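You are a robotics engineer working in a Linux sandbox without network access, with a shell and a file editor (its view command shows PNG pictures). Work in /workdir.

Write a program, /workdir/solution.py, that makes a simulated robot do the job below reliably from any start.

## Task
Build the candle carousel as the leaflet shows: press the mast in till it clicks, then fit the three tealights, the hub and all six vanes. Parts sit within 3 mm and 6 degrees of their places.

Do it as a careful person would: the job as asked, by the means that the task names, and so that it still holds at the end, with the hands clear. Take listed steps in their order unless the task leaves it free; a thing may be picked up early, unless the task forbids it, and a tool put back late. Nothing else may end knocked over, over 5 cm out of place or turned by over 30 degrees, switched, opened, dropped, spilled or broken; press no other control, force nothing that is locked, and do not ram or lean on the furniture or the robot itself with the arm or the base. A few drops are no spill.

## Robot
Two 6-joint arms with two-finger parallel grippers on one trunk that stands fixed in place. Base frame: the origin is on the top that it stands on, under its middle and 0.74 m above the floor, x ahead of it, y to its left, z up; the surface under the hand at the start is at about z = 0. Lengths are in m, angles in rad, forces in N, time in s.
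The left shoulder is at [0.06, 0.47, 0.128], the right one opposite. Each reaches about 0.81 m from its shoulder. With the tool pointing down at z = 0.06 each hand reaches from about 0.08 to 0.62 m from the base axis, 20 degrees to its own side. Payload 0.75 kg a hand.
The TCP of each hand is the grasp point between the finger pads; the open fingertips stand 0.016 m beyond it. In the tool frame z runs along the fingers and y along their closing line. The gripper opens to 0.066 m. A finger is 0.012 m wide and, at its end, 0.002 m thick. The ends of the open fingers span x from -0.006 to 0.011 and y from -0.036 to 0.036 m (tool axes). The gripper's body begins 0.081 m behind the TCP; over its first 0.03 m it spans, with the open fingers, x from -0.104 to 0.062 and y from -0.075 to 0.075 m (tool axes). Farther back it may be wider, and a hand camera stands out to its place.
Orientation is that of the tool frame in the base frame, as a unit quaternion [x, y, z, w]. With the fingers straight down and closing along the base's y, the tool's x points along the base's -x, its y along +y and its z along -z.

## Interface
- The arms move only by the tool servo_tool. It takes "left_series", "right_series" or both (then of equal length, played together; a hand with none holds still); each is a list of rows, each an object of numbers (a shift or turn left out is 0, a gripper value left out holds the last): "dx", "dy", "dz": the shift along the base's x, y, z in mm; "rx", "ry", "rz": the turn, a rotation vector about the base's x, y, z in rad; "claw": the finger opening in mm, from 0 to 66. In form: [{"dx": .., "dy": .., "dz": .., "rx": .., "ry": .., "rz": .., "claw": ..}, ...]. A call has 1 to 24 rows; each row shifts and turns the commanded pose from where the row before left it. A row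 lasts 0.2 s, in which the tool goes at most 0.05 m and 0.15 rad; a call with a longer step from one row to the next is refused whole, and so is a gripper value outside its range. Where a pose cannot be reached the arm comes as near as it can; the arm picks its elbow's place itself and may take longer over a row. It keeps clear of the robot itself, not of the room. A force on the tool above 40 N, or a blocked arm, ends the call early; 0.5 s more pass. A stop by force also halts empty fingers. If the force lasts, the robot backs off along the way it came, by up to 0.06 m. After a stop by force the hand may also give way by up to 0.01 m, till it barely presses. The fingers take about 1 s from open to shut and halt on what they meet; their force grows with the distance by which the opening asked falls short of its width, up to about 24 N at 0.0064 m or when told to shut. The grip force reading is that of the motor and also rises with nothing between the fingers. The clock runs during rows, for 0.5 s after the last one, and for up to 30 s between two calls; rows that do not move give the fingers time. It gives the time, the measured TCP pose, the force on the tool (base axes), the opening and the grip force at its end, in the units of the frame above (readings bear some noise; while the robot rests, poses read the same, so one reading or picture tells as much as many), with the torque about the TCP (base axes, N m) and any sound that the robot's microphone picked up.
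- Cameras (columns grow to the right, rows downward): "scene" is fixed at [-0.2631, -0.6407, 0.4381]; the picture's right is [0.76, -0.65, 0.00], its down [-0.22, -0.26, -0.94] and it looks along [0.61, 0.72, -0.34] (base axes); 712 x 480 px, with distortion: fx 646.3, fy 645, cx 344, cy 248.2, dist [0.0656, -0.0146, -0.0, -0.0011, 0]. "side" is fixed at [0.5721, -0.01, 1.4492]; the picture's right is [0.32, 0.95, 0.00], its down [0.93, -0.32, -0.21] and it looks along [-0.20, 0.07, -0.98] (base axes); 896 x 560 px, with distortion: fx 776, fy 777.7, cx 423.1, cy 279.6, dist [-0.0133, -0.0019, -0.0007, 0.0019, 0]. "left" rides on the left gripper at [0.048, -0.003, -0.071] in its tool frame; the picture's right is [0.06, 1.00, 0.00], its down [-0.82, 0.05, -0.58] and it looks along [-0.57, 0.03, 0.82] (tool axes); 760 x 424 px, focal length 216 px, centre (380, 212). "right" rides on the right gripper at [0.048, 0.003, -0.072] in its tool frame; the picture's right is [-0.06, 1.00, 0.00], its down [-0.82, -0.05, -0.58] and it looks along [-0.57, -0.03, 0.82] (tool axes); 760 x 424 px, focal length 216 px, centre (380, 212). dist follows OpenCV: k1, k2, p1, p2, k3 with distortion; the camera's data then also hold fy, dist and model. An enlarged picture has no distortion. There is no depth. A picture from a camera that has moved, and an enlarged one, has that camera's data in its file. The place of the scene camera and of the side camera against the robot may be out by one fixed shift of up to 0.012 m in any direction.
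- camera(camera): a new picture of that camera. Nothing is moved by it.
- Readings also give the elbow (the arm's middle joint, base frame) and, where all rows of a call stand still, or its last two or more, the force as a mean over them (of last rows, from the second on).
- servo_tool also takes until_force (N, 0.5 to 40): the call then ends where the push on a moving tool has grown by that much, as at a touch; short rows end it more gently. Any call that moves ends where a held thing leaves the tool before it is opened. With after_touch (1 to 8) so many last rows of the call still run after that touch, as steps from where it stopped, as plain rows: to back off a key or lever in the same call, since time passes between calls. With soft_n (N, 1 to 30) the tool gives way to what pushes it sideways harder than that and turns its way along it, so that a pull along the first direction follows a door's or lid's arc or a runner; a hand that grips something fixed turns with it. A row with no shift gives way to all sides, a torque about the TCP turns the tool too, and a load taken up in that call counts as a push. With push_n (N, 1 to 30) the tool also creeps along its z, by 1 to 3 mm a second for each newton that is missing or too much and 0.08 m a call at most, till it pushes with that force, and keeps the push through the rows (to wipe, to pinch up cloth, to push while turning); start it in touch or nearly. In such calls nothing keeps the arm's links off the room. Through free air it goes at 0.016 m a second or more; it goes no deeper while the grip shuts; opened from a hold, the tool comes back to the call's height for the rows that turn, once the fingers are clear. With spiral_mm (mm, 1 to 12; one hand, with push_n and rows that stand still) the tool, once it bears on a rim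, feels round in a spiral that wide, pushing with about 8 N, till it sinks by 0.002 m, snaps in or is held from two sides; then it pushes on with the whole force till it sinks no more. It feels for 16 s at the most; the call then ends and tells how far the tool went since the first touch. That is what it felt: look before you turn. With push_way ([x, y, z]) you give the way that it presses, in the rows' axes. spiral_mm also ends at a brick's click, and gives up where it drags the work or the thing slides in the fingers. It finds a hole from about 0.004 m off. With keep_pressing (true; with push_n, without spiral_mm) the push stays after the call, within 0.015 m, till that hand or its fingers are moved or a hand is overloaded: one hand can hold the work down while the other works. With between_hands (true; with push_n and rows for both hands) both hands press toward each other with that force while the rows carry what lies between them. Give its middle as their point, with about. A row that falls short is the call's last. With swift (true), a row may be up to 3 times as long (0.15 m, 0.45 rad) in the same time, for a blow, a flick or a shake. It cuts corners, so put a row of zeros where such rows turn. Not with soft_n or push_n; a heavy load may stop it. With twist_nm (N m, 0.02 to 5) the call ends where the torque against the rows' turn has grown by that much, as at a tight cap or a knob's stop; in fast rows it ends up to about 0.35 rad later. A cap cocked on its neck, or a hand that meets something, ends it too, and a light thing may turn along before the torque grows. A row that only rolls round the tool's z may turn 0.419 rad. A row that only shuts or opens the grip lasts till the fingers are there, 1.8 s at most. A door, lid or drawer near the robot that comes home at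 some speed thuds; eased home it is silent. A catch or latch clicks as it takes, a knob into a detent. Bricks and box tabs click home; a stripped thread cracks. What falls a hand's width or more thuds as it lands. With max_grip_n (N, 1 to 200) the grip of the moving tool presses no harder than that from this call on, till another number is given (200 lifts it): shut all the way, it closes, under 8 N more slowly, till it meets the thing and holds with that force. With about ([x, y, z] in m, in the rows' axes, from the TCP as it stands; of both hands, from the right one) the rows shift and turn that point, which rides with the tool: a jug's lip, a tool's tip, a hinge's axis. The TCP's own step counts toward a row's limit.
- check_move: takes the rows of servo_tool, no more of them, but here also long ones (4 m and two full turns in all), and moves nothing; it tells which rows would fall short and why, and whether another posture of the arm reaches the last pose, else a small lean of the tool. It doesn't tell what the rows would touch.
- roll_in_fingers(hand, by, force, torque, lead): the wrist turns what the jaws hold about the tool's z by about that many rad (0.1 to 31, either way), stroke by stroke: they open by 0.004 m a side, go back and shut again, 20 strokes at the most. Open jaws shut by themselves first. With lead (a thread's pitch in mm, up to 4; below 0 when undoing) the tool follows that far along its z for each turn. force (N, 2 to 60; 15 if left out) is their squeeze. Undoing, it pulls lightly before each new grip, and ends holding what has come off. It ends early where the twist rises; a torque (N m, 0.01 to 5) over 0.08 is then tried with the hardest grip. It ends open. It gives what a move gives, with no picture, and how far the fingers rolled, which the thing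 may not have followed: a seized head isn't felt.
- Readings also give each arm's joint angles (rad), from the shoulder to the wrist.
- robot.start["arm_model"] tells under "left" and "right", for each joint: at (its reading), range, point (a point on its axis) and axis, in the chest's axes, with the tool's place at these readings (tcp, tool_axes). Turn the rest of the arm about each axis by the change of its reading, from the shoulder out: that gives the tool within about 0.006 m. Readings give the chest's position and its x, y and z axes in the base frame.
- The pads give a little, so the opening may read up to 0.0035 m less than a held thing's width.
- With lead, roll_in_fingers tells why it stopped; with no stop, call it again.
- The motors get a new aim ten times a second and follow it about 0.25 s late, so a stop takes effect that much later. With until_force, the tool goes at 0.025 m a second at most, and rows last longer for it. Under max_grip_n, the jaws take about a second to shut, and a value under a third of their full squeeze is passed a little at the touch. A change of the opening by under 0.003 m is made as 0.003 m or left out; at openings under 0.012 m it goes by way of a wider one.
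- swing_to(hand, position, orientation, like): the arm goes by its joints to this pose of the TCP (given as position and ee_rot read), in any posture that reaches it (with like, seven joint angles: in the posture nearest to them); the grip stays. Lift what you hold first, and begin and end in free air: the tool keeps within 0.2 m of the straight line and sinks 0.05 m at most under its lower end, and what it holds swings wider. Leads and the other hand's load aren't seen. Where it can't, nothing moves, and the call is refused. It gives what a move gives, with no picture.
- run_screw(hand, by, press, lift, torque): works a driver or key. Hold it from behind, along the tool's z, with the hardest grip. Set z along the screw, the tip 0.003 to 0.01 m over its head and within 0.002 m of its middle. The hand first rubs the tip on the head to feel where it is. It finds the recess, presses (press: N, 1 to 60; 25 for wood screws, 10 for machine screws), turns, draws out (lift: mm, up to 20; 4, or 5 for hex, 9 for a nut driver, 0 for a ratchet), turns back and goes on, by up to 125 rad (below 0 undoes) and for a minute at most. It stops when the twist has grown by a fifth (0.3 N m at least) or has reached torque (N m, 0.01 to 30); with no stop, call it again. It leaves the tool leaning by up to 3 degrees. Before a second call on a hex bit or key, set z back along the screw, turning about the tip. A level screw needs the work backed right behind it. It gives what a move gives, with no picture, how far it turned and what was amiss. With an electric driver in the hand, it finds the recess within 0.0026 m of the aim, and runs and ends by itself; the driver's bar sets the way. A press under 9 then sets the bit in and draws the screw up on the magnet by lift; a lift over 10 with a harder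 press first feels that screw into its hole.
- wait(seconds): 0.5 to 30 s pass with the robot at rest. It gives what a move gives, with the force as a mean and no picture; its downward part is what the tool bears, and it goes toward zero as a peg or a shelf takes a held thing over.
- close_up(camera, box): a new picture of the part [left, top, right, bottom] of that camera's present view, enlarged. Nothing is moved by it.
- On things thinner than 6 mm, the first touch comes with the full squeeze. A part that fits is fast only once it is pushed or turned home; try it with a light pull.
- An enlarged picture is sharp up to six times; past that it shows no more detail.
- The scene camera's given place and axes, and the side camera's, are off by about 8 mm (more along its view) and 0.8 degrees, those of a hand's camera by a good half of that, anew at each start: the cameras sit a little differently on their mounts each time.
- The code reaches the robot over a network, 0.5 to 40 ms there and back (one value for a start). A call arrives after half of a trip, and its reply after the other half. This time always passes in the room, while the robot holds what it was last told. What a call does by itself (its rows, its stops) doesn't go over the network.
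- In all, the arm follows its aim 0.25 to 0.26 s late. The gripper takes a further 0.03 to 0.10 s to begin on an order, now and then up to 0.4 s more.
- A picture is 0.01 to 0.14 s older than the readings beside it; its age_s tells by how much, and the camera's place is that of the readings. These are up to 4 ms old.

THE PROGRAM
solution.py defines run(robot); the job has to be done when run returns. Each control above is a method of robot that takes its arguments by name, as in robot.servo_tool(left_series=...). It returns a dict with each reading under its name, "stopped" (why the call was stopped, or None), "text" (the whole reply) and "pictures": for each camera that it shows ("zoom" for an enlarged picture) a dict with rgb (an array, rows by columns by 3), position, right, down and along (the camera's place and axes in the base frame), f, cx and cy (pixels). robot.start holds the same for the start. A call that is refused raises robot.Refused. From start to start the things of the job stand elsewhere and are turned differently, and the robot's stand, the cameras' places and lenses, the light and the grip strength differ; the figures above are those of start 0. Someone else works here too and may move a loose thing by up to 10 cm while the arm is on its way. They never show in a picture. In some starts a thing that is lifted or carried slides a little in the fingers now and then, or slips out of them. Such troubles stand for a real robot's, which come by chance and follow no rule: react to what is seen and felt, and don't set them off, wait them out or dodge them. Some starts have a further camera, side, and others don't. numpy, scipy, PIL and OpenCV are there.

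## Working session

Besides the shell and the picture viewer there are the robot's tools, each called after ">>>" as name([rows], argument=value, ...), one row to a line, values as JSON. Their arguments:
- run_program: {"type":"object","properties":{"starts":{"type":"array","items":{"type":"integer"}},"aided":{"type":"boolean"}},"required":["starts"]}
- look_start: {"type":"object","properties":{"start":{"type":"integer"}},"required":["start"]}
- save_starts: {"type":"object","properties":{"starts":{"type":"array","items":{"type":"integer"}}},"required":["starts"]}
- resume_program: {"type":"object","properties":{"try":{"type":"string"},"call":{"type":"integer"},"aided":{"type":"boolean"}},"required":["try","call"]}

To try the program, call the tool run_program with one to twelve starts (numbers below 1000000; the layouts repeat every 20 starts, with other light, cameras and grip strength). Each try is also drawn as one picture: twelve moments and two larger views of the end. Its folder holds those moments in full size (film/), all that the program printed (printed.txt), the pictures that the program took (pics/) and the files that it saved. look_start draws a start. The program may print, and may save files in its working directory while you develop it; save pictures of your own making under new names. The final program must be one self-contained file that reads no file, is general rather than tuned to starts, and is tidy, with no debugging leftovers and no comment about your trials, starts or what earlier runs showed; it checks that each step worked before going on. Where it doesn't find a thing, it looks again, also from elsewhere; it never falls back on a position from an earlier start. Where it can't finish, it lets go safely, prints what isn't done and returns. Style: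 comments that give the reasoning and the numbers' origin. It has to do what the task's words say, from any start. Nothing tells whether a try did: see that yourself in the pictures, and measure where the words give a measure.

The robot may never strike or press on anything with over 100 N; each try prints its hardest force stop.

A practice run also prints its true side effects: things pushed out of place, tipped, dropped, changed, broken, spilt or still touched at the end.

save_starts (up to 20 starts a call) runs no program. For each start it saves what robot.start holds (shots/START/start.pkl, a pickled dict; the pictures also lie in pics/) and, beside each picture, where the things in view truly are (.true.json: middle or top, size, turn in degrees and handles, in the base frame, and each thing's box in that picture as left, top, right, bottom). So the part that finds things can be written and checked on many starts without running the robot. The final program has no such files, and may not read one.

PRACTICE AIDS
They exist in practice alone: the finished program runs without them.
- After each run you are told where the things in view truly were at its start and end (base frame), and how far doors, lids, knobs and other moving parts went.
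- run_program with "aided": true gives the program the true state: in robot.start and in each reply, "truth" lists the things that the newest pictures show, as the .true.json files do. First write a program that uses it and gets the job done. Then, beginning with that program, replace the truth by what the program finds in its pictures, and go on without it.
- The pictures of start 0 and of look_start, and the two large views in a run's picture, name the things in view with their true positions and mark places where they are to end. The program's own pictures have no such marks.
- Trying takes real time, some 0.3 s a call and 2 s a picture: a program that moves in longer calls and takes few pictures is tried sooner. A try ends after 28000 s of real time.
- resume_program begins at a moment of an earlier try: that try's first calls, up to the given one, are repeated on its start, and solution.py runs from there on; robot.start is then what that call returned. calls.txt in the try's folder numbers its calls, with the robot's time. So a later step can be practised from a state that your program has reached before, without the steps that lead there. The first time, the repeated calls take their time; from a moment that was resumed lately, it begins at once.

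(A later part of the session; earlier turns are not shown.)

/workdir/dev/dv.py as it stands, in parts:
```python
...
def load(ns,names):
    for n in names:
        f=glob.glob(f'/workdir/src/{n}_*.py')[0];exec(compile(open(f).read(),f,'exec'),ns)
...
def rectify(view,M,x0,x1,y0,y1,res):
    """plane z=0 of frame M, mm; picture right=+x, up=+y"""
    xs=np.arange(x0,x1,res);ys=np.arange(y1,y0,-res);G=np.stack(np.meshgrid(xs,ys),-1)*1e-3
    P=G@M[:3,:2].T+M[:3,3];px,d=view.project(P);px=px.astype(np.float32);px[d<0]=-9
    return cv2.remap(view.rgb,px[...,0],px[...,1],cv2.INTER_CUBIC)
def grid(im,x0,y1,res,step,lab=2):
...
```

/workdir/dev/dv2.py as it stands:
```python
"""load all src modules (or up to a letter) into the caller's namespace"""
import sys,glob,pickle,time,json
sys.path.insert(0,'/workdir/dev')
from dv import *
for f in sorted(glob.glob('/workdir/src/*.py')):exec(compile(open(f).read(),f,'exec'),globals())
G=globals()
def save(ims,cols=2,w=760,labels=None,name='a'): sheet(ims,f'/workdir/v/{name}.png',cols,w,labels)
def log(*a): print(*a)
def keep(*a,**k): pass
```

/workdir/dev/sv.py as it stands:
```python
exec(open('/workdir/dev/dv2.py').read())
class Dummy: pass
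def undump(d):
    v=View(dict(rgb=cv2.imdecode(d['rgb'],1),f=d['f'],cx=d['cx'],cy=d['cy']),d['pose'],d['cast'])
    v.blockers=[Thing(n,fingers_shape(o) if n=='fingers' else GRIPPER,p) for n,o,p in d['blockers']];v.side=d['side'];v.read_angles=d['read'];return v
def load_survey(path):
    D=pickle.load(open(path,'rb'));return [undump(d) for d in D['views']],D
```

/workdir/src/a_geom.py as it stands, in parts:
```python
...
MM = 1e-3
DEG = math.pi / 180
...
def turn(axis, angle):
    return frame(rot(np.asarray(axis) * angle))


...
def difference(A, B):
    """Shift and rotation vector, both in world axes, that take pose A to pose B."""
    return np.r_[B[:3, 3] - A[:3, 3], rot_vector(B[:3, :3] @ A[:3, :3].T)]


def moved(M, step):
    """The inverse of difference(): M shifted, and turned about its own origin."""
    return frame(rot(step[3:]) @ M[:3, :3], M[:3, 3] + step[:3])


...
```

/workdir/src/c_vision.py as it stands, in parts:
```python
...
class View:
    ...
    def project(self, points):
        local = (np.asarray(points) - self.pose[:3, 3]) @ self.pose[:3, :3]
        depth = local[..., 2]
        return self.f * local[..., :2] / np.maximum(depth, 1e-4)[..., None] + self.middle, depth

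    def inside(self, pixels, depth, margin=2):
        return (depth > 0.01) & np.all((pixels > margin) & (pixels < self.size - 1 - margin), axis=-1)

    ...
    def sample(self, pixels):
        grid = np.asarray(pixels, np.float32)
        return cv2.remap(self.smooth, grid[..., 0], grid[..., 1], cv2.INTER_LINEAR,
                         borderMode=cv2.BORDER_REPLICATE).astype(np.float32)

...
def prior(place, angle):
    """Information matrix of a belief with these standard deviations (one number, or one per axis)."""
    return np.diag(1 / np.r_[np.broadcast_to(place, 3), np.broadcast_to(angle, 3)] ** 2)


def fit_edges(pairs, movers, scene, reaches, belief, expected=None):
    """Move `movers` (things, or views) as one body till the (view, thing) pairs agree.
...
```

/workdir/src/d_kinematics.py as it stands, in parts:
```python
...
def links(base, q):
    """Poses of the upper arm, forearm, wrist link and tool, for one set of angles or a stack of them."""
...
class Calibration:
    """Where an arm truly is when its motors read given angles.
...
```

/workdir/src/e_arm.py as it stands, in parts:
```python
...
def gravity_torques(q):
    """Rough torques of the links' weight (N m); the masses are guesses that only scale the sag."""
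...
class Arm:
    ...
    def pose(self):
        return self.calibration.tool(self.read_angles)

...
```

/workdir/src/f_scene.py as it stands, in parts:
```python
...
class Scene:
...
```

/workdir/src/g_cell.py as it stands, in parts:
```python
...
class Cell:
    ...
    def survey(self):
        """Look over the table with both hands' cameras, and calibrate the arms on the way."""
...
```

>>> run_program(starts=[20,21,22,23,25,26,27,28,30,31,32,33])

```text
start 20: the program ran to its end; ended at 51 s after 26 calls; force stops 0; side effects: none; picture: runs/013_start20/film.png
truly, at the start (base frame, m): red heart tealight middle [0.29, 0.49, 0.017], turned 129.0 degrees; red heart tealight middle [0.232, 0.226, 0.021], turned 48.0 degrees; red heart tealight middle [0.199, 0.149, 0.017], turned -110.0 degrees; fan hub middle [0.359, 0.306, 0.026], turned -102.0 degrees; petal vane middle [0.206, -0.236, 0.01], turned 68.0 degrees; petal vane middle [0.348, -0.06, 0.029], turned 125.0 degrees; petal vane middle [0.451, -0.108, 0.019], turned -10.0 degrees; petal vane middle [0.21, -0.087, 0.015], turned 51.0 degrees; petal vane middle [0.341, -0.219, 0.02], turned 69.0 degrees; petal vane middle [0.521, -0.233, 0.015], turned 122.0 degrees; brass mast middle [0.443, 0.23, 0.088], turned -90.0 degrees; carousel base middle [0.363, 0.08, 0.019], turned -90.0 degrees; teal work board middle [0.373, 0.08, 0.014], turned -90.0 degrees; candle carousel leaflet middle [0.64, 0.08, 0.133], turned -90.0 degrees
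truly, at the end (base frame, m): red heart tealight middle [0.29, 0.49, 0.017], turned 129.0 degrees; red heart tealight middle [0.232, 0.226, 0.021], turned 48.0 degrees; red heart tealight middle [0.199, 0.149, 0.017], turned -110.0 degrees; fan hub middle [0.359, 0.306, 0.026], turned -102.0 degrees; petal vane middle [0.206, -0.236, 0.01], turned 68.0 degrees; petal vane middle [0.348, -0.06, 0.029], turned 125.0 degrees; petal vane middle [0.451, -0.108, 0.019], turned -10.0 degrees; petal vane middle [0.21, -0.087, 0.015], turned 51.0 degrees; petal vane middle [0.341, -0.219, 0.02], turned 69.0 degrees; petal vane middle [0.521, -0.233, 0.015], turned 122.0 degrees; brass mast middle [0.443, 0.23, 0.088], turned -90.0 degrees; carousel base middle [0.363, 0.08, 0.019], turned -90.0 degrees; teal work board middle [0.373, 0.08, 0.014], turned -90.0 degrees; candle carousel leaflet middle [0.64, 0.08, 0.133], turned -90.0 degrees

start 21: the program crashed; ended at 14 s after 11 calls; force stops 0; side effects: none; picture: runs/013_start21/film.png
truly, at the start (base frame, m): red heart tealight middle [0.302, 0.048, 0.021], turned 91.0 degrees; red heart tealight middle [0.238, 0.001, 0.021], turned -115.0 degrees; red heart tealight middle [0.241, -0.088, 0.021], turned 30.0 degrees; fan hub middle [0.345, 0.26, 0.026], turned 160.0 degrees; petal vane middle [0.193, -0.364, 0.01], turned 52.0 degrees; petal vane middle [0.358, -0.246, 0.029], turned -90.0 degrees; petal vane middle [0.396, -0.207, 0.02], turned -81.0 degrees; petal vane middle [0.171, -0.18, 0.011], turned -47.0 degrees; petal vane middle [0.385, -0.407, 0.016], turned -47.0 degrees; petal vane middle [0.521, -0.351, 0.022], turned -132.0 degrees; brass mast middle [0.443, 0.08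, 0.088], turned -90.0 degrees; carousel base middle [0.363, -0.07, 0.019], turned -90.0 degrees; teal work board middle [0.373, -0.07, 0.014], turned -90.0 degrees
truly, at the end (base frame, m): red heart tealight middle [0.302, 0.048, 0.021], turned 91.0 degrees; red heart tealight middle [0.238, 0.001, 0.021], turned -115.0 degrees; red heart tealight middle [0.241, -0.088, 0.021], turned 30.0 degrees; fan hub middle [0.345, 0.26, 0.026], turned 160.0 degrees; petal vane middle [0.193, -0.364, 0.01], turned 52.0 degrees; petal vane middle [0.358, -0.246, 0.029], turned -90.0 degrees; petal vane middle [0.396, -0.207, 0.02], turned -81.0 degrees; petal vane middle [0.171, -0.18, 0.011], turned -47.0 degrees; petal vane middle [0.385, -0.407, 0.016], turned -47.0 degrees; petal vane middle [0.521, -0.351, 0.022], turned -132.0 degrees; brass mast middle [0.443, 0.08, 0.088], turned -90.0 degrees; carousel base middle [0.363, -0.07, 0.019], turned -90.0 degrees; teal work board middle [0.373, -0.07, 0.014], turned -90.0 degrees
Traceback (most recent call last):
  File "solution.py", line 1346, in run
    c.survey()
    ~~~~~~~~^^
  File "solution.py", line 1320, in survey
    self.travel(arm, goal)
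    ~~~~~~~~~~~^^^^^^^^^^^
  File "solution.py", line 1207, in travel
    self.drive(arm, way, opening)
    ~~~~~~~~~~^^^^^^^^^^^^^^^^^^^
  File "solution.py", line 1216, in drive
    raise Trouble("the arm was stopped on its way")
<run_path>.Trouble: the arm was stopped on its way

start 22: the program ran to its end; ended at 53 s after 30 calls; force stops 0; side effects: none; picture: runs/013_start22/film.png
truly, at the start (base frame, m): red heart tealight middle [0.093, 0.033, 0.012], turned -94.0 degrees; red heart tealight middle [0.033, 0.107, 0.012], turned -35.0 degrees; red heart tealight middle [0.204, 0.353, 0.021], turned -122.0 degrees; fan hub middle [0.347, 0.36, 0.026], turned 68.0 degrees; petal vane middle [0.236, -0.35, 0.018], turned -19.0 degrees; petal vane middle [0.434, 0.105, 0.019], turned 53.0 degrees; petal vane middle [0.436, -0.138, 0.019], turned -117.0 degrees; petal vane middle [0.285, -0.249, 0.023], turned 24.0 degrees; petal vane middle [0.393, -0.25, 0.022], turned 177.0 degrees; petal vane middle [0.388, -0.359, 0.023], turned 146.0 degrees; brass mast middle [0.393, 0.18, 0.088], turned -90.0 degrees; carousel base middle [0.313, 0.03, 0.019], turned -90.0 degrees; teal work board middle [0.323, 0.03, 0.014], turned -90.0 degrees; candle carousel leaflet middle [0.59, 0.03, 0.133], turned -90.0 degrees
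truly, at the end (base frame, m): red heart tealight middle [0.093, 0.033, 0.012], turned -94.0 degrees; red heart tealight middle [0.033, 0.107, 0.012], turned -35.0 degrees; red heart tealight middle [0.204, 0.353, 0.021], turned -122.0 degrees; fan hub middle [0.347, 0.36, 0.026], turned 68.0 degrees; petal vane middle [0.236, -0.35, 0.018], turned -19.0 degrees; petal vane middle [0.434, 0.105, 0.019], turned 53.0 degrees; petal vane middle [0.436, -0.138, 0.019], turned -117.0 degrees; petal vane middle [0.285, -0.249, 0.023], turned 24.0 degrees; petal vane middle [0.393, -0.25, 0.022], turned 177.0 degrees; petal vane middle [0.388, -0.359, 0.023], turned 146.0 degrees; brass mast middle [0.393, 0.18, 0.088], turned -90.0 degrees; candle carousel leaflet middle [0.59, 0.03, 0.133], turned -90.0 degrees; carousel base middle [0.313, 0.03, 0.019], turned -90.0 degrees; teal work board middle [0.323, 0.03, 0.014], turned -90.0 degrees

start 23: the program ran to its end; ended at 52 s after 28 calls; force stops 0; side effects: none; picture: runs/013_start23/film.png
truly, at the start (base frame, m): red heart tealight middle [0.15, 0.007, 0.012], turned 154.0 degrees; red heart tealight middle [0.232, 0.376, 0.021], turned 94.0 degrees; red heart tealight middle [0.231, 0.086, 0.021], turned 177.0 degrees; fan hub middle [0.391, 0.353, 0.026], turned 135.0 degrees; petal vane middle [0.186, 0.153, 0.01], turned 77.0 degrees; petal vane middle [0.347, -0.116, 0.019], turned 81.0 degrees; petal vane middle [0.504, -0.011, 0.019], turned -104.0 degrees; petal vane middle [0.235, -0.368, 0.014], turned -161.0 degrees; petal vane middle [0.344, -0.326, 0.019], turned -108.0 degrees; petal vane middle [0.467, -0.297, 0.018], turned -151.0 degrees; brass mast middle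 [0.443, 0.18, 0.088], turned -90.0 degrees; carousel base middle [0.363, 0.03, 0.019], turned -90.0 degrees; teal work board middle [0.373, 0.03, 0.014], turned -90.0 degrees; candle carousel leaflet middle [0.642, 0.046, 0.133], turned -89.0 degrees
truly, at the end (base frame, m): red heart tealight middle [0.15, 0.007, 0.012], turned 154.0 degrees; red heart tealight middle [0.232, 0.376, 0.021], turned 94.0 degrees; red heart tealight middle [0.231, 0.086, 0.021], turned 177.0 degrees; fan hub middle [0.391, 0.353, 0.026], turned 135.0 degrees; petal vane middle [0.186, 0.153, 0.01], turned 77.0 degrees; petal vane middle [0.347, -0.116, 0.019], turned 81.0 degrees; petal vane middle [0.504, -0.011, 0.019], turned -104.0 degrees; petal vane middle [0.235, -0.368, 0.014], turned -161.0 degrees; petal vane middle [0.344, -0.326, 0.019], turned -108.0 degrees; petal vane middle [0.467, -0.297, 0.018], turned -151.0 degrees; brass mast middle [0.443, 0.18, 0.088], turned -90.0 degrees; candle carousel leaflet middle [0.642, 0.046, 0.133], turned -89.0 degrees; carousel base middle [0.363, 0.03, 0.019], turned -90.0 degrees; teal work board middle [0.373, 0.03, 0.014], turned -90.0 degrees

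start 25: the program crashed; ended at 14 s after 11 calls; force stops 0; side effects: none; picture: runs/013_start25/film.png
truly, at the start (base frame, m): red heart tealight middle [0.197, 0.272, 0.021], turned 55.0 degrees; red heart tealight middle [0.143, 0.183, 0.015], turned -53.0 degrees; red heart tealight middle [0.255, 0.344, 0.021], turned 113.0 degrees; fan hub middle [0.435, 0.229, 0.026], turned 116.0 degrees; petal vane middle [0.125, -0.002, 0.013], turned 146.0 degrees; petal vane middle [0.309, -0.192, 0.021], turned 143.0 degrees; petal vane middle [0.43, -0.174, 0.019], turned -134.0 degrees; petal vane middle [0.104, -0.239, 0.011], turned 64.0 degrees; petal vane middle [0.294, -0.416, 0.014], turned -160.0 degrees; petal vane middle [0.403, -0.328, 0.016], turned 17.0 degrees; brass mast middle [0.393, 0.13, 0.088], turned -90.0 degrees; carousel base middle [0.313, -0.02, 0.019], turned -90.0 degrees; teal work board middle [0.323, -0.02, 0.014], turned -90.0 degrees; candle carousel leaflet middle [0.595, -0.033, 0.133], turned -89.0 degrees
truly, at the end (base frame, m): red heart tealight middle [0.197, 0.272, 0.021], turned 55.0 degrees; red heart tealight middle [0.143, 0.183, 0.015], turned -53.0 degrees; red heart tealight middle [0.255, 0.344, 0.021], turned 113.0 degrees; fan hub middle [0.435, 0.229, 0.026], turned 116.0 degrees; petal vane middle [0.125, -0.002, 0.013], turned 146.0 degrees; petal vane middle [0.309, -0.192, 0.021], turned 143.0 degrees; petal vane middle [0.43, -0.174, 0.019], turned -134.0 degrees; petal vane middle [0.104, -0.239, 0.011], turned 64.0 degrees; petal vane middle [0.294, -0.416, 0.014], turned -160.0 degrees; petal vane middle [0.403, -0.328, 0.016], turned 17.0 degrees; brass mast middle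 [0.393, 0.13, 0.088], turned -90.0 degrees; carousel base middle [0.313, -0.02, 0.019], turned -90.0 degrees; teal work board middle [0.323, -0.02, 0.014], turned -90.0 degrees; candle carousel leaflet middle [0.595, -0.033, 0.133], turned -89.0 degrees
Traceback (most recent call last):
  File "solution.py", line 1346, in run
    c.survey()
    ~~~~~~~~^^
  File "solution.py", line 1320, in survey
    self.travel(arm, goal)
    ~~~~~~~~~~~^^^^^^^^^^^
  File "solution.py", line 1207, in travel
    self.drive(arm, way, opening)
    ~~~~~~~~~~^^^^^^^^^^^^^^^^^^^
  File "solution.py", line 1216, in drive
    raise Trouble("the arm was stopped on its way")
<run_path>.Trouble: the arm was stopped on its way

start 26: the program ran to its end; ended at 53 s after 30 calls; force stops 0; side effects: none; picture: runs/013_start26/film.png
truly, at the start (base frame, m): red heart tealight middle [0.312, 0.403, 0.021], turned -160.0 degrees; red heart tealight middle [0.113, 0.245, 0.012], turned 101.0 degrees; red heart tealight middle [0.227, 0.192, 0.021], turned -19.0 degrees; fan hub middle [0.375, 0.311, 0.026], turned -174.0 degrees; petal vane middle [0.203, 0.047, 0.008], turned -88.0 degrees; petal vane middle [0.358, -0.095, 0.029], turned -90.0 degrees; petal vane middle [0.543, -0.061, 0.017], turned -85.0 degrees; petal vane middle [0.225, -0.232, 0.018], turned -10.0 degrees; petal vane middle [0.409, -0.221, 0.023], turned -147.0 degrees; petal vane middle [0.544, -0.197, 0.01], turned -105.0 degrees; brass mast middle [0.443, 0.23, 0.088], turned -90.0 degrees; carousel base middle [0.363, 0.08, 0.019], turned -90.0 degrees; teal work board middle [0.373, 0.08, 0.014], turned -90.0 degrees; candle carousel leaflet middle [0.645, 0.097, 0.133], turned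 -90.0 degrees
truly, at the end (base frame, m): red heart tealight middle [0.312, 0.403, 0.021], turned -160.0 degrees; red heart tealight middle [0.113, 0.245, 0.012], turned 101.0 degrees; red heart tealight middle [0.227, 0.192, 0.021], turned -19.0 degrees; fan hub middle [0.375, 0.311, 0.026], turned -174.0 degrees; petal vane middle [0.203, 0.047, 0.008], turned -88.0 degrees; petal vane middle [0.358, -0.095, 0.029], turned -90.0 degrees; petal vane middle [0.543, -0.061, 0.017], turned -85.0 degrees; petal vane middle [0.225, -0.232, 0.018], turned -10.0 degrees; petal vane middle [0.409, -0.221, 0.023], turned -147.0 degrees; petal vane middle [0.544, -0.197, 0.01], turned -105.0 degrees; brass mast middle [0.443, 0.23, 0.088], turned -90.0 degrees; carousel base middle [0.363, 0.08, 0.019], turned -90.0 degrees; candle carousel leaflet middle [0.645, 0.097, 0.133], turned -90.0 degrees; teal work board middle [0.373, 0.08, 0.014], turned -90.0 degrees

start 27: the program crashed; ended at 11 s after 9 calls; force stops 0; side effects: none; picture: runs/013_start27/film.png
truly, at the start (base frame, m): red heart tealight middle [0.144, -0.078, 0.012], turned -174.0 degrees; red heart tealight middle [0.199, 0.052, 0.017], turned 73.0 degrees; red heart tealight middle [0.275, 0.324, 0.021], turned 37.0 degrees; fan hub middle [0.424, 0.323, 0.026], turned 48.0 degrees; petal vane middle [0.278, -0.197, 0.017], turned -23.0 degrees; petal vane middle [0.358, -0.195, 0.029], turned -90.0 degrees; petal vane middle [0.437, -0.149, 0.03], turned 25.0 degrees; petal vane middle [0.206, -0.297, 0.012], turned 1.0 degrees; petal vane middle [0.543, -0.357, 0.01], turned -117.0 degrees; petal vane middle [0.387, -0.326, 0.019], turned 161.0 degrees; brass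 mast middle [0.443, 0.13, 0.088], turned -90.0 degrees; carousel base middle [0.363, -0.02, 0.019], turned -90.0 degrees; teal work board middle [0.373, -0.02, 0.014], turned -90.0 degrees; candle carousel leaflet middle [0.649, -0.04, 0.133], turned -89.0 degrees
truly, at the end (base frame, m): red heart tealight middle [0.144, -0.078, 0.012], turned -174.0 degrees; red heart tealight middle [0.199, 0.052, 0.017], turned 73.0 degrees; red heart tealight middle [0.275, 0.324, 0.021], turned 37.0 degrees; fan hub middle [0.424, 0.323, 0.026], turned 48.0 degrees; petal vane middle [0.278, -0.197, 0.017], turned -23.0 degrees; petal vane middle [0.358, -0.195, 0.029], turned -90.0 degrees; petal vane middle [0.437, -0.149, 0.03], turned 25.0 degrees; petal vane middle [0.206, -0.297, 0.012], turned 1.0 degrees; petal vane middle [0.543, -0.357, 0.01], turned -117.0 degrees; petal vane middle [0.387, -0.326, 0.019], turned 161.0 degrees; brass mast middle [0.443, 0.13, 0.088], turned -90.0 degrees; carousel base middle [0.363, -0.02, 0.019], turned -90.0 degrees; teal work board middle [0.373, -0.02, 0.014], turned -90.0 degrees
Traceback (most recent call last):
  File "solution.py", line 1346, in run
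    c.survey()
    ~~~~~~~~^^
  File "solution.py", line 1320, in survey
    self.travel(arm, goal)
    ~~~~~~~~~~~^^^^^^^^^^^
  File "solution.py", line 1207, in travel
    self.drive(arm, way, opening)
    ~~~~~~~~~~^^^^^^^^^^^^^^^^^^^
  File "solution.py", line 1216, in drive
    raise Trouble("the arm was stopped on its way")
<run_path>.Trouble: the arm was stopped on its way

start 28: the program crashed; ended at 11 s after 9 calls; force stops 0; side effects: none; picture: runs/013_start28/film.png
truly, at the start (base frame, m): red heart tealight middle [0.312, 0.23, 0.021], turned 159.0 degrees; red heart tealight middle [0.207, 0.019, 0.019], turned 103.0 degrees; red heart tealight middle [0.22, 0.193, 0.021], turned -121.0 degrees; fan hub middle [0.37, 0.357, 0.026], turned 119.0 degrees; petal vane middle [0.191, -0.265, 0.007], turned -111.0 degrees; petal vane middle [0.358, -0.195, 0.029], turned -90.0 degrees; petal vane middle [0.434, -0.174, 0.03], turned 168.0 degrees; petal vane middle [0.191, -0.123, 0.014], turned 148.0 degrees; petal vane middle [0.506, -0.296, 0.018], turned 90.0 degrees; petal vane middle [0.417, -0.376, 0.018], turned -141.0 degrees; brass mast middle [0.443, 0.13, 0.088], turned -90.0 degrees; carousel base middle [0.363, -0.02, 0.019], turned -90.0 degrees; teal work board middle [0.373, -0.02, 0.014], turned -90.0 degrees; candle carousel leaflet middle [0.64, -0.02, 0.133], turned -90.0 degrees
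truly, at the end (base frame, m): red heart tealight middle [0.312, 0.23, 0.021], turned 159.0 degrees; red heart tealight middle [0.207, 0.019, 0.019], turned 103.0 degrees; red heart tealight middle [0.22, 0.193, 0.021], turned -121.0 degrees; fan hub middle [0.37, 0.357, 0.026], turned 119.0 degrees; petal vane middle [0.191, -0.265, 0.007], turned -111.0 degrees; petal vane middle [0.358, -0.195, 0.029], turned -90.0 degrees; petal vane middle [0.434, -0.174, 0.03], turned 168.0 degrees; petal vane middle [0.191, -0.123, 0.014], turned 148.0 degrees; petal vane middle [0.506, -0.296, 0.018], turned 90.0 degrees; petal vane middle [0.417, -0.376, 0.018], turned -141.0 degrees; brass mast middle [0.443, 0.13, 0.088], turned -90.0 degrees; carousel base middle [0.363, -0.02, 0.019], turned -90.0 degrees; teal work board middle [0.373, -0.02, 0.014], turned -90.0 degrees
Traceback (most recent call last):
  File "solution.py", line 1346, in run
    c.survey()
    ~~~~~~~~^^
  File "solution.py", line 1320, in survey
    self.travel(arm, goal)
    ~~~~~~~~~~~^^^^^^^^^^^
  File "solution.py", line 1207, in travel
    self.drive(arm, way, opening)
    ~~~~~~~~~~^^^^^^^^^^^^^^^^^^^
  File "solution.py", line 1216, in drive
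    raise Trouble("the arm was stopped on its way")
<run_path>.Trouble: the arm was stopped on its way

start 30: the program crashed; ended at 52 s after 27 calls; force stops 0; side effects: none; picture: runs/013_start30/film.png
truly, at the start (base frame, m): red heart tealight middle [0.26, 0.397, 0.021], turned -166.0 degrees; red heart tealight middle [0.162, -0.015, 0.012], turned -156.0 degrees; red heart tealight middle [0.203, 0.336, 0.018], turned 30.0 degrees; fan hub middle [0.459, 0.356, 0.026], turned 133.0 degrees; petal vane middle [0.284, -0.084, 0.019], turned -18.0 degrees; petal vane middle [0.447, -0.181, 0.015], turned -52.0 degrees; petal vane middle [0.491, 0.224, 0.019], turned 75.0 degrees; petal vane middle [0.292, -0.347, 0.019], turned -109.0 degrees; petal vane middle [0.342, -0.225, 0.023], turned -82.0 degrees; petal vane middle [0.452, -0.296, 0.019], turned 62.0 degrees; brass mast middle [0.443, 0.18, 0.088], turned -90.0 degrees; carousel base middle [0.363, 0.03, 0.019], turned -90.0 degrees; teal work board middle [0.373, 0.03, 0.014], turned -90.0 degrees; candle carousel leaflet middle [0.64, 0.03, 0.133], turned -90.0 degrees
truly, at the end (base frame, m): red heart tealight middle [0.26, 0.397, 0.021], turned -166.0 degrees; red heart tealight middle [0.162, -0.015, 0.012], turned -156.0 degrees; red heart tealight middle [0.203, 0.336, 0.018], turned 30.0 degrees; fan hub middle [0.459, 0.356, 0.026], turned 133.0 degrees; petal vane middle [0.284, -0.084, 0.019], turned -18.0 degrees; petal vane middle [0.447, -0.181, 0.015], turned -52.0 degrees; petal vane middle [0.491, 0.224, 0.019], turned 75.0 degrees; petal vane middle [0.292, -0.347, 0.019], turned -109.0 degrees; petal vane middle [0.342, -0.225, 0.023],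 turned -82.0 degrees; petal vane middle [0.452, -0.296, 0.019], turned 62.0 degrees; brass mast middle [0.443, 0.18, 0.088], turned -90.0 degrees; carousel base middle [0.363, 0.03, 0.019], turned -90.0 degrees; teal work board middle [0.373, 0.03, 0.014], turned -90.0 degrees; candle carousel leaflet middle [0.64, 0.03, 0.133], turned -90.0 degrees
Traceback (most recent call last):
  File "solution.py", line 1346, in run
    c.survey()
    ~~~~~~~~^^
  File "solution.py", line 1320, in survey
    self.travel(arm, goal)
    ~~~~~~~~~~~^^^^^^^^^^^
  File "solution.py", line 1207, in travel
    self.drive(arm, way, opening)
    ~~~~~~~~~~^^^^^^^^^^^^^^^^^^^
  File "solution.py", line 1215, in drive
    if not arm.follow(np.array(path), opening):
           ~~~~~~~~~~^^^^^^^^^^^^^^^^^^^^^^^^^
  File "solution.py", line 926, in follow
    finished = self.send(np.array(commands + [command] * rest), opening, **options)
  File "solution.py", line 902, in send
    reply = self.call(self.robot.servo_tool, **{self.side + "_series": rows[first:first + ROWS_A_CALL]}, **options)
  File "solution.py", line 879, in call
    reply = method(**arguments)
Refused: row 1 steps farther than a row can; nothing moved

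start 31: the program crashed; ended at 14 s after 11 calls; force stops 0; side effects: none; picture: runs/013_start31/film.png
truly, at the start (base frame, m): red heart tealight middle [0.22, 0.035, 0.021], turned -121.0 degrees; red heart tealight middle [0.207, -0.034, 0.019], turned 144.0 degrees; red heart tealight middle [0.268, 0.32, 0.021], turned 42.0 degrees; fan hub middle [0.467, 0.288, 0.026], turned 25.0 degrees; petal vane middle [0.163, -0.294, 0.011], turned 144.0 degrees; petal vane middle [0.387, -0.208, 0.019], turned -3.0 degrees; petal vane middle [0.498, -0.183, 0.019], turned -64.0 degrees; petal vane middle [0.208, -0.379, 0.014], turned 146.0 degrees; petal vane middle [0.404, -0.383, 0.018], turned -3.0 degrees; petal vane middle [0.483, -0.298, 0.019], turned 135.0 degrees; brass mast middle [0.443, 0.13, 0.088], turned -90.0 degrees; carousel base middle [0.363, -0.02, 0.019], turned -90.0 degrees; teal work board middle [0.373, -0.02, 0.014], turned -90.0 degrees; candle carousel leaflet middle [0.646, -0.008, 0.133], turned -89.0 degrees
truly, at the end (base frame, m): red heart tealight middle [0.22, 0.035, 0.021], turned -121.0 degrees; red heart tealight middle [0.207, -0.034, 0.019], turned 144.0 degrees; red heart tealight middle [0.268, 0.32, 0.021], turned 42.0 degrees; fan hub middle [0.467, 0.288, 0.026], turned 25.0 degrees; petal vane middle [0.163, -0.294, 0.011], turned 144.0 degrees; petal vane middle [0.387, -0.208, 0.019], turned -3.0 degrees; petal vane middle [0.498, -0.183, 0.019], turned -64.0 degrees; petal vane middle [0.208, -0.379, 0.014], turned 146.0 degrees; petal vane middle [0.404, -0.383, 0.018], turned -3.0 degrees; petal vane middle [0.483, -0.298, 0.019], turned 135.0 degrees; brass mast middle [0.443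, 0.13, 0.088], turned -90.0 degrees; carousel base middle [0.363, -0.02, 0.019], turned -90.0 degrees; teal work board middle [0.373, -0.02, 0.014], turned -90.0 degrees
Traceback (most recent call last):
  File "solution.py", line 1346, in run
    c.survey()
    ~~~~~~~~^^
  File "solution.py", line 1320, in survey
    self.travel(arm, goal)
    ~~~~~~~~~~~^^^^^^^^^^^
  File "solution.py", line 1207, in travel
    self.drive(arm, way, opening)
    ~~~~~~~~~~^^^^^^^^^^^^^^^^^^^
  File "solution.py", line 1216, in drive
    raise Trouble("the arm was stopped on its way")
<run_path>.Trouble: the arm was stopped on its way

start 32: the program crashed; ended at 14 s after 11 calls; force stops 0; side effects: none; picture: runs/013_start32/film.png
truly, at the start (base frame, m): red heart tealight middle [0.2, 0.192, 0.017], turned -84.0 degrees; red heart tealight middle [0.23, 0.031, 0.021], turned 94.0 degrees; red heart tealight middle [0.293, 0.328, 0.021], turned -54.0 degrees; fan hub middle [0.473, 0.203, 0.026], turned -167.0 degrees; petal vane middle [0.188, -0.094, 0.016], turned 110.0 degrees; petal vane middle [0.425, -0.209, 0.019], turned -27.0 degrees; petal vane middle [0.465, -0.153, 0.023], turned 159.0 degrees; petal vane middle [0.21, -0.33, 0.014], turned 161.0 degrees; petal vane middle [0.426, -0.367, 0.019], turned 86.0 degrees; petal vane middle [0.486, -0.412, 0.014], turned -106.0 degrees; brass mast middle [0.443, 0.13, 0.088], turned -90.0 degrees; carousel base middle [0.363, -0.02, 0.019], turned -90.0 degrees; teal work board middle [0.373, -0.02, 0.014], turned -90.0 degrees; candle carousel leaflet middle [0.651, -0.021, 0.133], turned -90.0 degrees
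truly, at the end (base frame, m): red heart tealight middle [0.2, 0.192, 0.017], turned -84.0 degrees; red heart tealight middle [0.23, 0.031, 0.021], turned 94.0 degrees; red heart tealight middle [0.293, 0.328, 0.021], turned -54.0 degrees; fan hub middle [0.473, 0.203, 0.026], turned -167.0 degrees; petal vane middle [0.188, -0.094, 0.016], turned 110.0 degrees; petal vane middle [0.425, -0.209, 0.019], turned -27.0 degrees; petal vane middle [0.465, -0.153, 0.023], turned 159.0 degrees; petal vane middle [0.21, -0.33, 0.014], turned 161.0 degrees; petal vane middle [0.426, -0.367, 0.019], turned 86.0 degrees; petal vane middle [0.486, -0.412, 0.014], turned -106.0 degrees; brass mast middle [0.443, 0.13, 0.088], turned -90.0 degrees; carousel base middle [0.363, -0.02, 0.019], turned -90.0 degrees; teal work board middle [0.373, -0.02, 0.014], turned -90.0 degrees
Traceback (most recent call last):
  File "solution.py", line 1346, in run
    c.survey()
    ~~~~~~~~^^
  File "solution.py", line 1320, in survey
    self.travel(arm, goal)
    ~~~~~~~~~~~^^^^^^^^^^^
  File "solution.py", line 1207, in travel
    self.drive(arm, way, opening)
    ~~~~~~~~~~^^^^^^^^^^^^^^^^^^^
  File "solution.py", line 1216, in drive
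    raise Trouble("the arm was stopped on its way")
<run_path>.Trouble: the arm was stopped on its way

start 33: the program crashed; ended at 14 s after 11 calls; force stops 0; side effects: none; picture: runs/013_start33/film.png
truly, at the start (base frame, m): red heart tealight middle [0.204, 0.257, 0.018], turned 175.0 degrees; red heart tealight middle [0.116, 0.147, 0.012], turned -18.0 degrees; red heart tealight middle [0.26, 0.141, 0.021], turned -170.0 degrees; fan hub middle [0.456, 0.3, 0.026], turned -105.0 degrees; petal vane middle [0.204, -0.344, 0.012], turned -138.0 degrees; petal vane middle [0.358, -0.195, 0.029], turned -90.0 degrees; petal vane middle [0.436, -0.168, 0.029], turned -104.0 degrees; petal vane middle [0.2, -0.235, 0.012], turned -34.0 degrees; petal vane middle [0.358, -0.32, 0.029], turned -90.0 degrees; petal vane middle [0.445, -0.279, 0.02], turned -82.0 degrees; brass mast middle [0.443, 0.13, 0.088], turned -90.0 degrees; carousel base middle [0.363, -0.02, 0.019], turned -90.0 degrees; teal work board middle [0.373, -0.02, 0.014], turned -90.0 degrees; candle carousel leaflet middle [0.641, -0.022, 0.133], turned -90.0 degrees
truly, at the end (base frame, m): red heart tealight middle [0.204, 0.257, 0.018], turned 175.0 degrees; red heart tealight middle [0.116, 0.147, 0.012], turned -18.0 degrees; red heart tealight middle [0.26, 0.141, 0.021], turned -170.0 degrees; fan hub middle [0.456, 0.3, 0.026], turned -105.0 degrees; petal vane middle [0.204, -0.344, 0.012], turned -138.0 degrees; petal vane middle [0.358, -0.195, 0.029], turned -90.0 degrees; petal vane middle [0.436, -0.168, 0.029], turned -104.0 degrees; petal vane middle [0.2, -0.235, 0.012], turned -34.0 degrees; petal vane middle [0.358, -0.32, 0.029],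 turned -90.0 degrees; petal vane middle [0.445, -0.279, 0.02], turned -82.0 degrees; brass mast middle [0.443, 0.13, 0.088], turned -90.0 degrees; carousel base middle [0.363, -0.02, 0.019], turned -90.0 degrees; teal work board middle [0.373, -0.02, 0.014], turned -90.0 degrees
Traceback (most recent call last):
  File "solution.py", line 1346, in run
    c.survey()
    ~~~~~~~~^^
  File "solution.py", line 1320, in survey
    self.travel(arm, goal)
    ~~~~~~~~~~~^^^^^^^^^^^
  File "solution.py", line 1207, in travel
    self.drive(arm, way, opening)
    ~~~~~~~~~~^^^^^^^^^^^^^^^^^^^
  File "solution.py", line 1216, in drive
    raise Trouble("the arm was stopped on its way")
<run_path>.Trouble: the arm was stopped on its way
```

```bash
cd /workdir; grep -h real runs/013*/log.txt; cat runs/013_start22/log.txt; grep -c share runs/013*/log.txt | tr '\n' ' '
```

```text
real 73.09307956695557 cpu 3.225325188 clock 50.6
real 73.48414278030396 cpu 3.248356224 clock 52.9
real 76.75314569473267 cpu 3.2943346269999996 clock 51.8
real 71.56082057952881 cpu 3.329927529 clock 53.1
board [array([-0.34, -0.02]), array([-0.32, -0.04])]
left share 0.83 990 [14.4  0.6]
right share 0.83 937 [15.2   2.76]
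left share 0.77 932 [3.26 0.52]
left share 0.75 675 [3.74 2.48]
left share 0.79 1030 [4.3  0.57]
left share 0.79 1064 [3.54 0.79]
left share 0.83 422 [3.64 0.38]
fingers 0.9891304347826086 [-0.56  0.58 -0.35 -3.13  1.61  4.07] [0.38 3.57]
right share 0.84 1052 [2.58 0.24]
right share 0.74 846 [3.64 0.77]
right share 0.88 1040 [4.68 0.65]
right share 0.82 1035 [2.98 0.62]
right share 0.81 640 [3.28 0.4 ]
fingers 0.9728260869565217 [-0.33  0.13  0.77  2.57 -1.04  2.56] [0.36 3.5 ]
[-0.11  5.94  4.54 -4.42 -8.59 -9.09 11.53  1.94  0.46 -3.62 -4.56 -2.64 -2.17  4.22 -9.04 -0.49 -5.73 -2.51] [2.38 0.93 1.43 2.77 1.07 1.9  0.39]
[  0.38  -3.09   3.5  -29.3    9.65 -35.06  13.93   2.05   0.03   1.79   5.34   9.58  -2.48  -1.81  -3.51   0.41   4.22  -0.4 ] [2.14 0.14 2.09 2.33 0.6  3.2  0.17]
real 73.48414278030396 cpu 3.248356224 clock 52.9
runs/013_start20/log.txt:10 runs/013_start21/log.txt:3 runs/013_start22/log.txt:12 runs/013_start23/log.txt:11 runs/013_start25/log.txt:3 runs/013_start26/log.txt:12 runs/013_start27/log.txt:2 runs/013_start28/log.txt:2 runs/013_start30/log.txt:10 runs/013_start31/log.txt:3 runs/013_start32/log.txt:3 runs/013_start33/log.txt:3 
```

```bash
cd /workdir && for s in 21 25 27 28 31; do echo == $s; grep -E "board|share|angles|reach|stop|force" runs/013_start$s/log.txt | cut -c1-250; done; echo == 30; cut -c1-200 runs/013_start30/log.txt
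```

```text
== 21
board [array([-0.38,  0.08]), array([-0.38,  0.07])]
left share 0.90 1002 [3.28 2.24]
right share 0.89 1036 [6.96 2.15]
left share 0.89 763 [5.13 0.21]
stops so far: 1
stopped in row 13 (left hand): the arm was blocked (upper arm on something outside); the commanded pose is now the measured one
== 25
board [array([-0.34,  0.03]), array([-0.34,  0.01])]
left share 0.90 952 [16.35  2.16]
right share 0.88 999 [14.52  3.25]
left share 0.82 855 [1.89 0.25]
stops so far: 1
stopped in row 17 (left hand): the arm was blocked (upper arm on something outside); the commanded pose is now the measured one
== 27
board [array([-0.38,  0.02]), array([-0.38,  0.01])]
left share 0.90 988 [6.15 3.87]
right share 0.83 1001 [8.71 3.06]
stops so far: 1
stopped in row 15 (left hand): the arm was blocked (upper arm on something outside); the commanded pose is now the measured one
== 28
board [array([-0.38,  0.02]), array([-0.37,  0.02])]
left share 0.85 966 [10.25  2.97]
right share 0.77 1000 [6.66 1.76]
stops so far: 1
stopped in row 15 (left hand): the arm was blocked (upper arm on something outside); the commanded pose is now the measured one
== 31
board [array([-0.37,  0.04]), array([-0.39,  0.01])]
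left share 0.88 989 [14.2  1.3]
right share 0.89 1026 [6.88 3.06]
left share 0.82 881 [4.02 0.5 ]
stops so far: 1
stopped in row 17 (left hand): the arm was blocked (upper arm on something outside); the commanded pose is now the measured one
== 30
board [array([-0.39, -0.03]), array([-0.38, -0.03])]
left share 0.86 1023 [8.8  4.43]
right share 0.83 985 [12.33  1.25]
left share 0.79 485 [6.1 1.6]
left share 0.85 1040 [11.44  0.44]
left share 0.78 1007 [6.13 0.6 ]
left share 0.94 417 [3.05 0.5 ]
fingers 0.9909420289855072 [ -0.79  -0.75  -0.91  -5.15   2.3  -11.05] [0.45 4.2 ]
right share 0.73 1033 [3.46 0.48]
right share 0.75 731 [12.34  2.44]
right share 0.90 1019 [5.47 0.77]
right share 0.88 987 [2.85 0.72]
```

```bash
cd /workdir && cat > dev/t23.py <<'EOF'
exec(open('/workdir/dev/sv.py').read())
def mosaic(V,M,x0,x1,y0,y1,res):
    acc=0;W=0
    for v in V:
        im=rectify(v,M,x0,x1,y0,y1,res).astype(float)
        xs=np.arange(x0,x1,res);ys=np.arange(y1,y0,-res);P=np.stack(np.meshgrid(xs,ys),-1)*1e-3@M[:3,:2].T+M[:3,3]
        px,d=v.project(P);ok=v.inside(px,d)&(im.max(2)>62);w=ok/(np.linalg.norm(P-v.pose[:3,3],axis=2)**6)
        acc=acc+im*w[...,None];W=W+w
    return (acc/(W[...,None]+1e-9)).astype(np.uint8)
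V,D=load_survey('/workdir/runs/010_start2/survey.pkl');V+=load_survey('/workdir/runs/013_start22/survey.pkl')[0]
M=turn(Z,math.pi/2)
im=grid(mosaic(V,M,-800,800,-450,500,1.0),-800,500,1.0,50)
cv2.imwrite('/workdir/v/a.png',im[...,::-1])
EOF
python3 dev/t23.py
```

```text
(no output)
```

View /workdir/v/a.png

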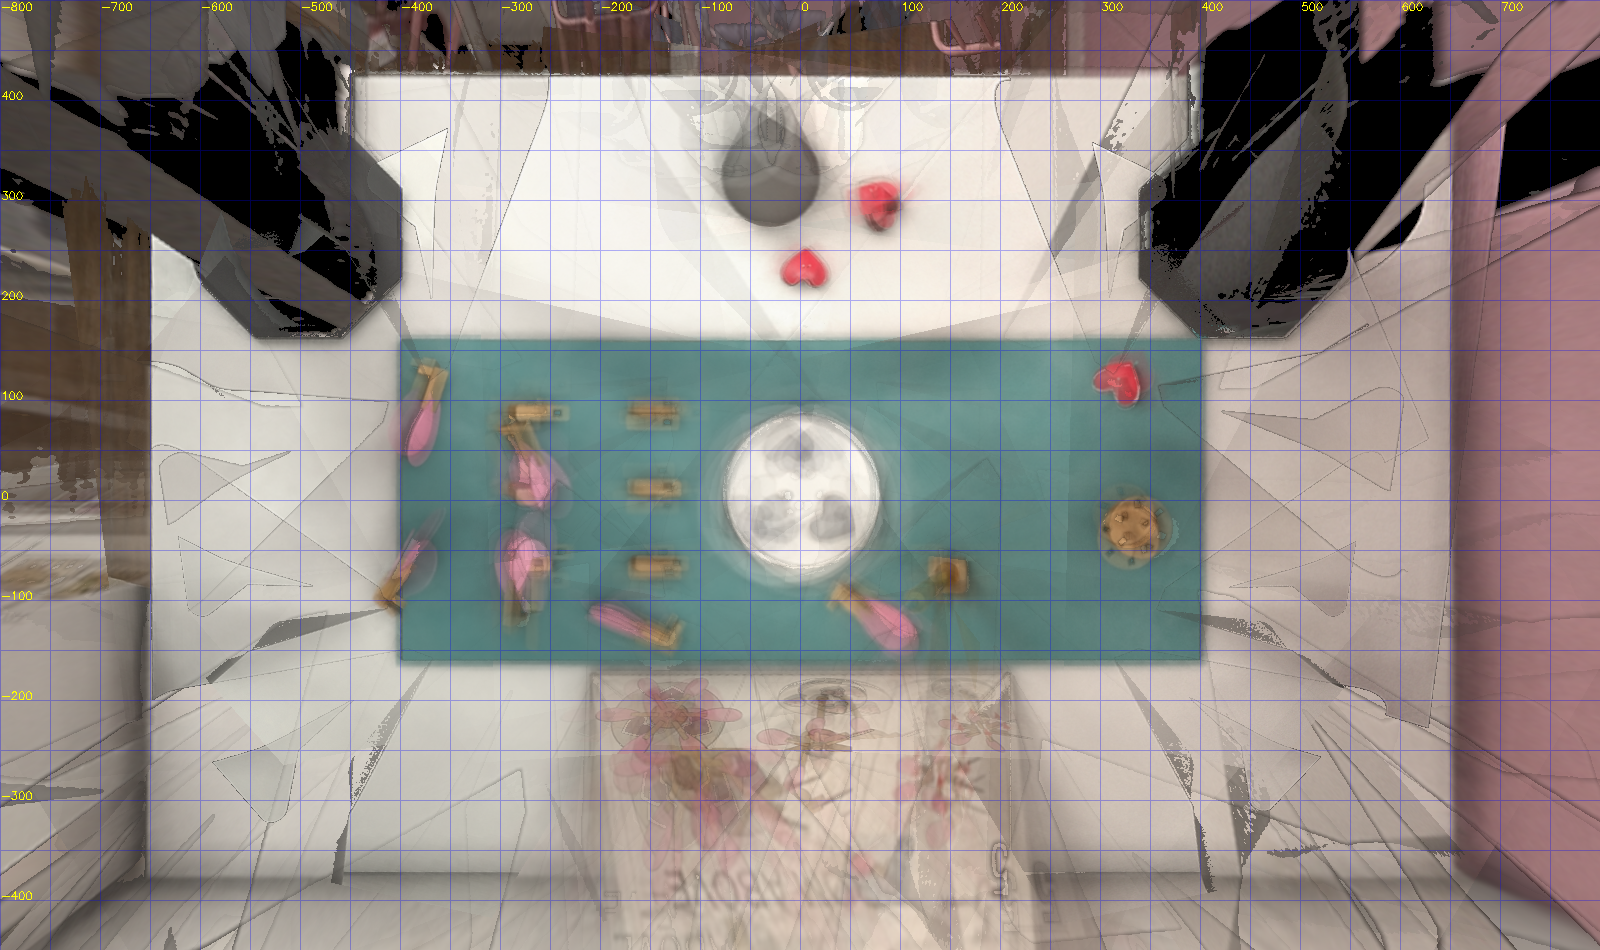

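```bash
cd /workdir && cat > dev/t24.py <<'EOF'
exec(open('/workdir/dev/sv.py').read())
for run in ('010_start2','010_start4','010_start1'):
  V,D=load_survey(f'/workdir/runs/{run}/survey.pkl');best=[]
  for a in np.arange(15,45,2.5):
   for x0 in np.arange(160,195,5):
    u,w=np.meshgrid(np.arange(-.17,.17,.004),np.arange(.03,.28,.004));P=np.stack([x0*MM+w*math.sin(a*DEG),u,w*math.cos(a*DEG)],-1);S=[]
    for v in V:
        px,d=v.project(P);g=v.sample(px).mean(2);ok=v.inside(px,d)&(g>60);S.append(np.where(ok,g/np.median(g[ok]) if ok.sum()>200 else np.nan,np.nan))
    S=np.array(S);n=(~np.isnan(S)).sum(0);best.append((np.nanstd(S[:,n>2],axis=0).mean(),a,x0))
  print(sorted(best)[:3])
# raw sightings
out={}
for path in sorted(glob.glob('/workdir/runs/01[03]_start*/survey.pkl')):
    V,D=load_survey(path)
    if len(V)<10:continue
    sc=Scene([]);k=int(path.split('start')[1].split('/')[0])
    for v in V:
        tool=v.blockers[0 if v.side=='left' else 1];e=v.pose
        f=fit_edges([(v,t) for t in sc.fixed],[v,tool],sc.things,(8,5,3,2,2,1),prior(.02,.1),e)
        out.setdefault((k,v.side),dict(cal=D['cal'][v.side],s=[]))['s'].append((v.read_angles,v.pose,f.information,f.share))
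pickle.dump(out,open('/workdir/v/sight.pkl','wb'))
EOF
python3 dev/t24.py 2>&1 | grep -v Warn
cat > dev/t25.py <<'EOF'
exec(open('/workdir/dev/sv.py').read())
out=pickle.load(open('/workdir/v/sight.pkl','rb'))
from scipy.optimize import least_squares
floor=np.diag([.3e-3]*3+[.05*DEG]*3)**2
def run(extra,sd,label,keys):
    chi=[];E=[];res=[]
    for key in keys:
        d=out[key];b,m,e0=d['cal'];Q=np.array([s[0] for s in d['s']]);W=[np.linalg.cholesky(np.linalg.inv(np.linalg.inv(s[2]+np.eye(6))+floor)).T for s in d['s']]
        F=np.array([extra(q) for q in Q]) # n,6,k
        def raw(x):
            q=Q+x[:6]+F@x[18:];C=links(moved(b,x[6:12]),q)[:,3]@moved(m,x[12:18]);return [difference(s[1],c) for s,c in zip(d['s'],C)]
        def f(x): return np.r_[np.concatenate([w@r for w,r in zip(W,raw(x))]),x[:18]/Calibration.SPREAD,x[18:]/sd]
        r=least_squares(f,np.r_[e0,np.zeros(len(sd))],method='lm',x_scale=1e-3);chi.append(2*r.cost/len(Q)/6);E.append(r.x[18:]);res+=raw(r.x)
    res=np.array(res);print(label,'chi',np.mean(chi).round(2),'mm',np.sqrt(np.median(res[:,:3]**2,0))*1.48e3,'mrad',np.sqrt(np.median(res[:,3:]**2,0))*1.48e3)
    if len(sd):print('  mean',np.mean(E,0)*1e3,'\n  std ',np.std(E,0)*1e3)
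keys=[k for k in out if k[0]>=20 and len(out[k]['s'])>=5];print(len(keys))
run(lambda q:np.zeros((6,0)),np.zeros(0),'plain',keys)
run(lambda q:np.diag(gravity_torques(q))[:,1:],np.array([.005,.005,.03,.03,.05]),'gravity',keys)
run(lambda q:np.diag(q),np.full(6,.02),'gain',keys)
run(lambda q:np.diag(np.sign(gravity_torques(q)))[:,1:],np.full(5,.01),'play',keys)
run(lambda q:np.c_[np.diag(np.sin(q)),np.diag(np.cos(q))],np.full(12,.02),'ecc',keys)
EOF
python3 dev/t25.py
```

```text
[(np.float64(0.09049026572047067), np.float64(30.0), np.int64(165)), (np.float64(0.09546877833351732), np.float64(30.0), np.int64(170)), (np.float64(0.09676850876188442), np.float64(27.5), np.int64(175))]
[(np.float64(0.10114729784181084), np.float64(30.0), np.int64(170)), (np.float64(0.10262848121704461), np.float64(27.5), np.int64(180)), (np.float64(0.10628472550647441), np.float64(25.0), np.int64(190))]
[(np.float64(0.09525221989014751), np.float64(27.5), np.int64(185)), (np.float64(0.09559403658378471), np.float64(30.0), np.int64(175)), (np.float64(0.0959437797423304), np.float64(30.0), np.int64(180))]
10
plain chi 1.89 mm [1.105 0.814 0.654] mrad [1.849 3.961 1.26 ]
gravity chi 1.54 mm [0.861 0.756 0.47 ] mrad [1.638 3.356 1.05 ]
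  mean [  0.278   2.488  -0.116  -3.319 -21.106] 
  std  [ 0.305  1.831  6.043  7.953 33.063]
gain chi 1.6 mm [0.887 0.777 0.57 ] mrad [2.035 3.054 1.099]
  mean [ 0.86   3.044  0.759  0.022  1.592 -0.435] 
  std  [1.873 1.561 2.386 3.647 4.385 0.788]
play chi 1.68 mm [1.018 0.933 0.642] mrad [1.75  3.413 0.849]
  mean [-0.167  0.448  0.027 -0.313 -0.556] 
  std  [0.791 0.954 0.724 1.076 0.762]
ecc chi 1.27 mm [0.77  0.627 0.425] mrad [1.189 2.509 1.368]
  mean [ -1.446   4.021   5.281  -0.957  -1.869   0.365  -3.579 -12.017  -0.718   3.378  -1.783   1.458] 
  std  [ 3.575  2.308  7.221  4.428  3.906  1.358 10.791  8.416  1.691 12.894  2.903  2.81 ]
```

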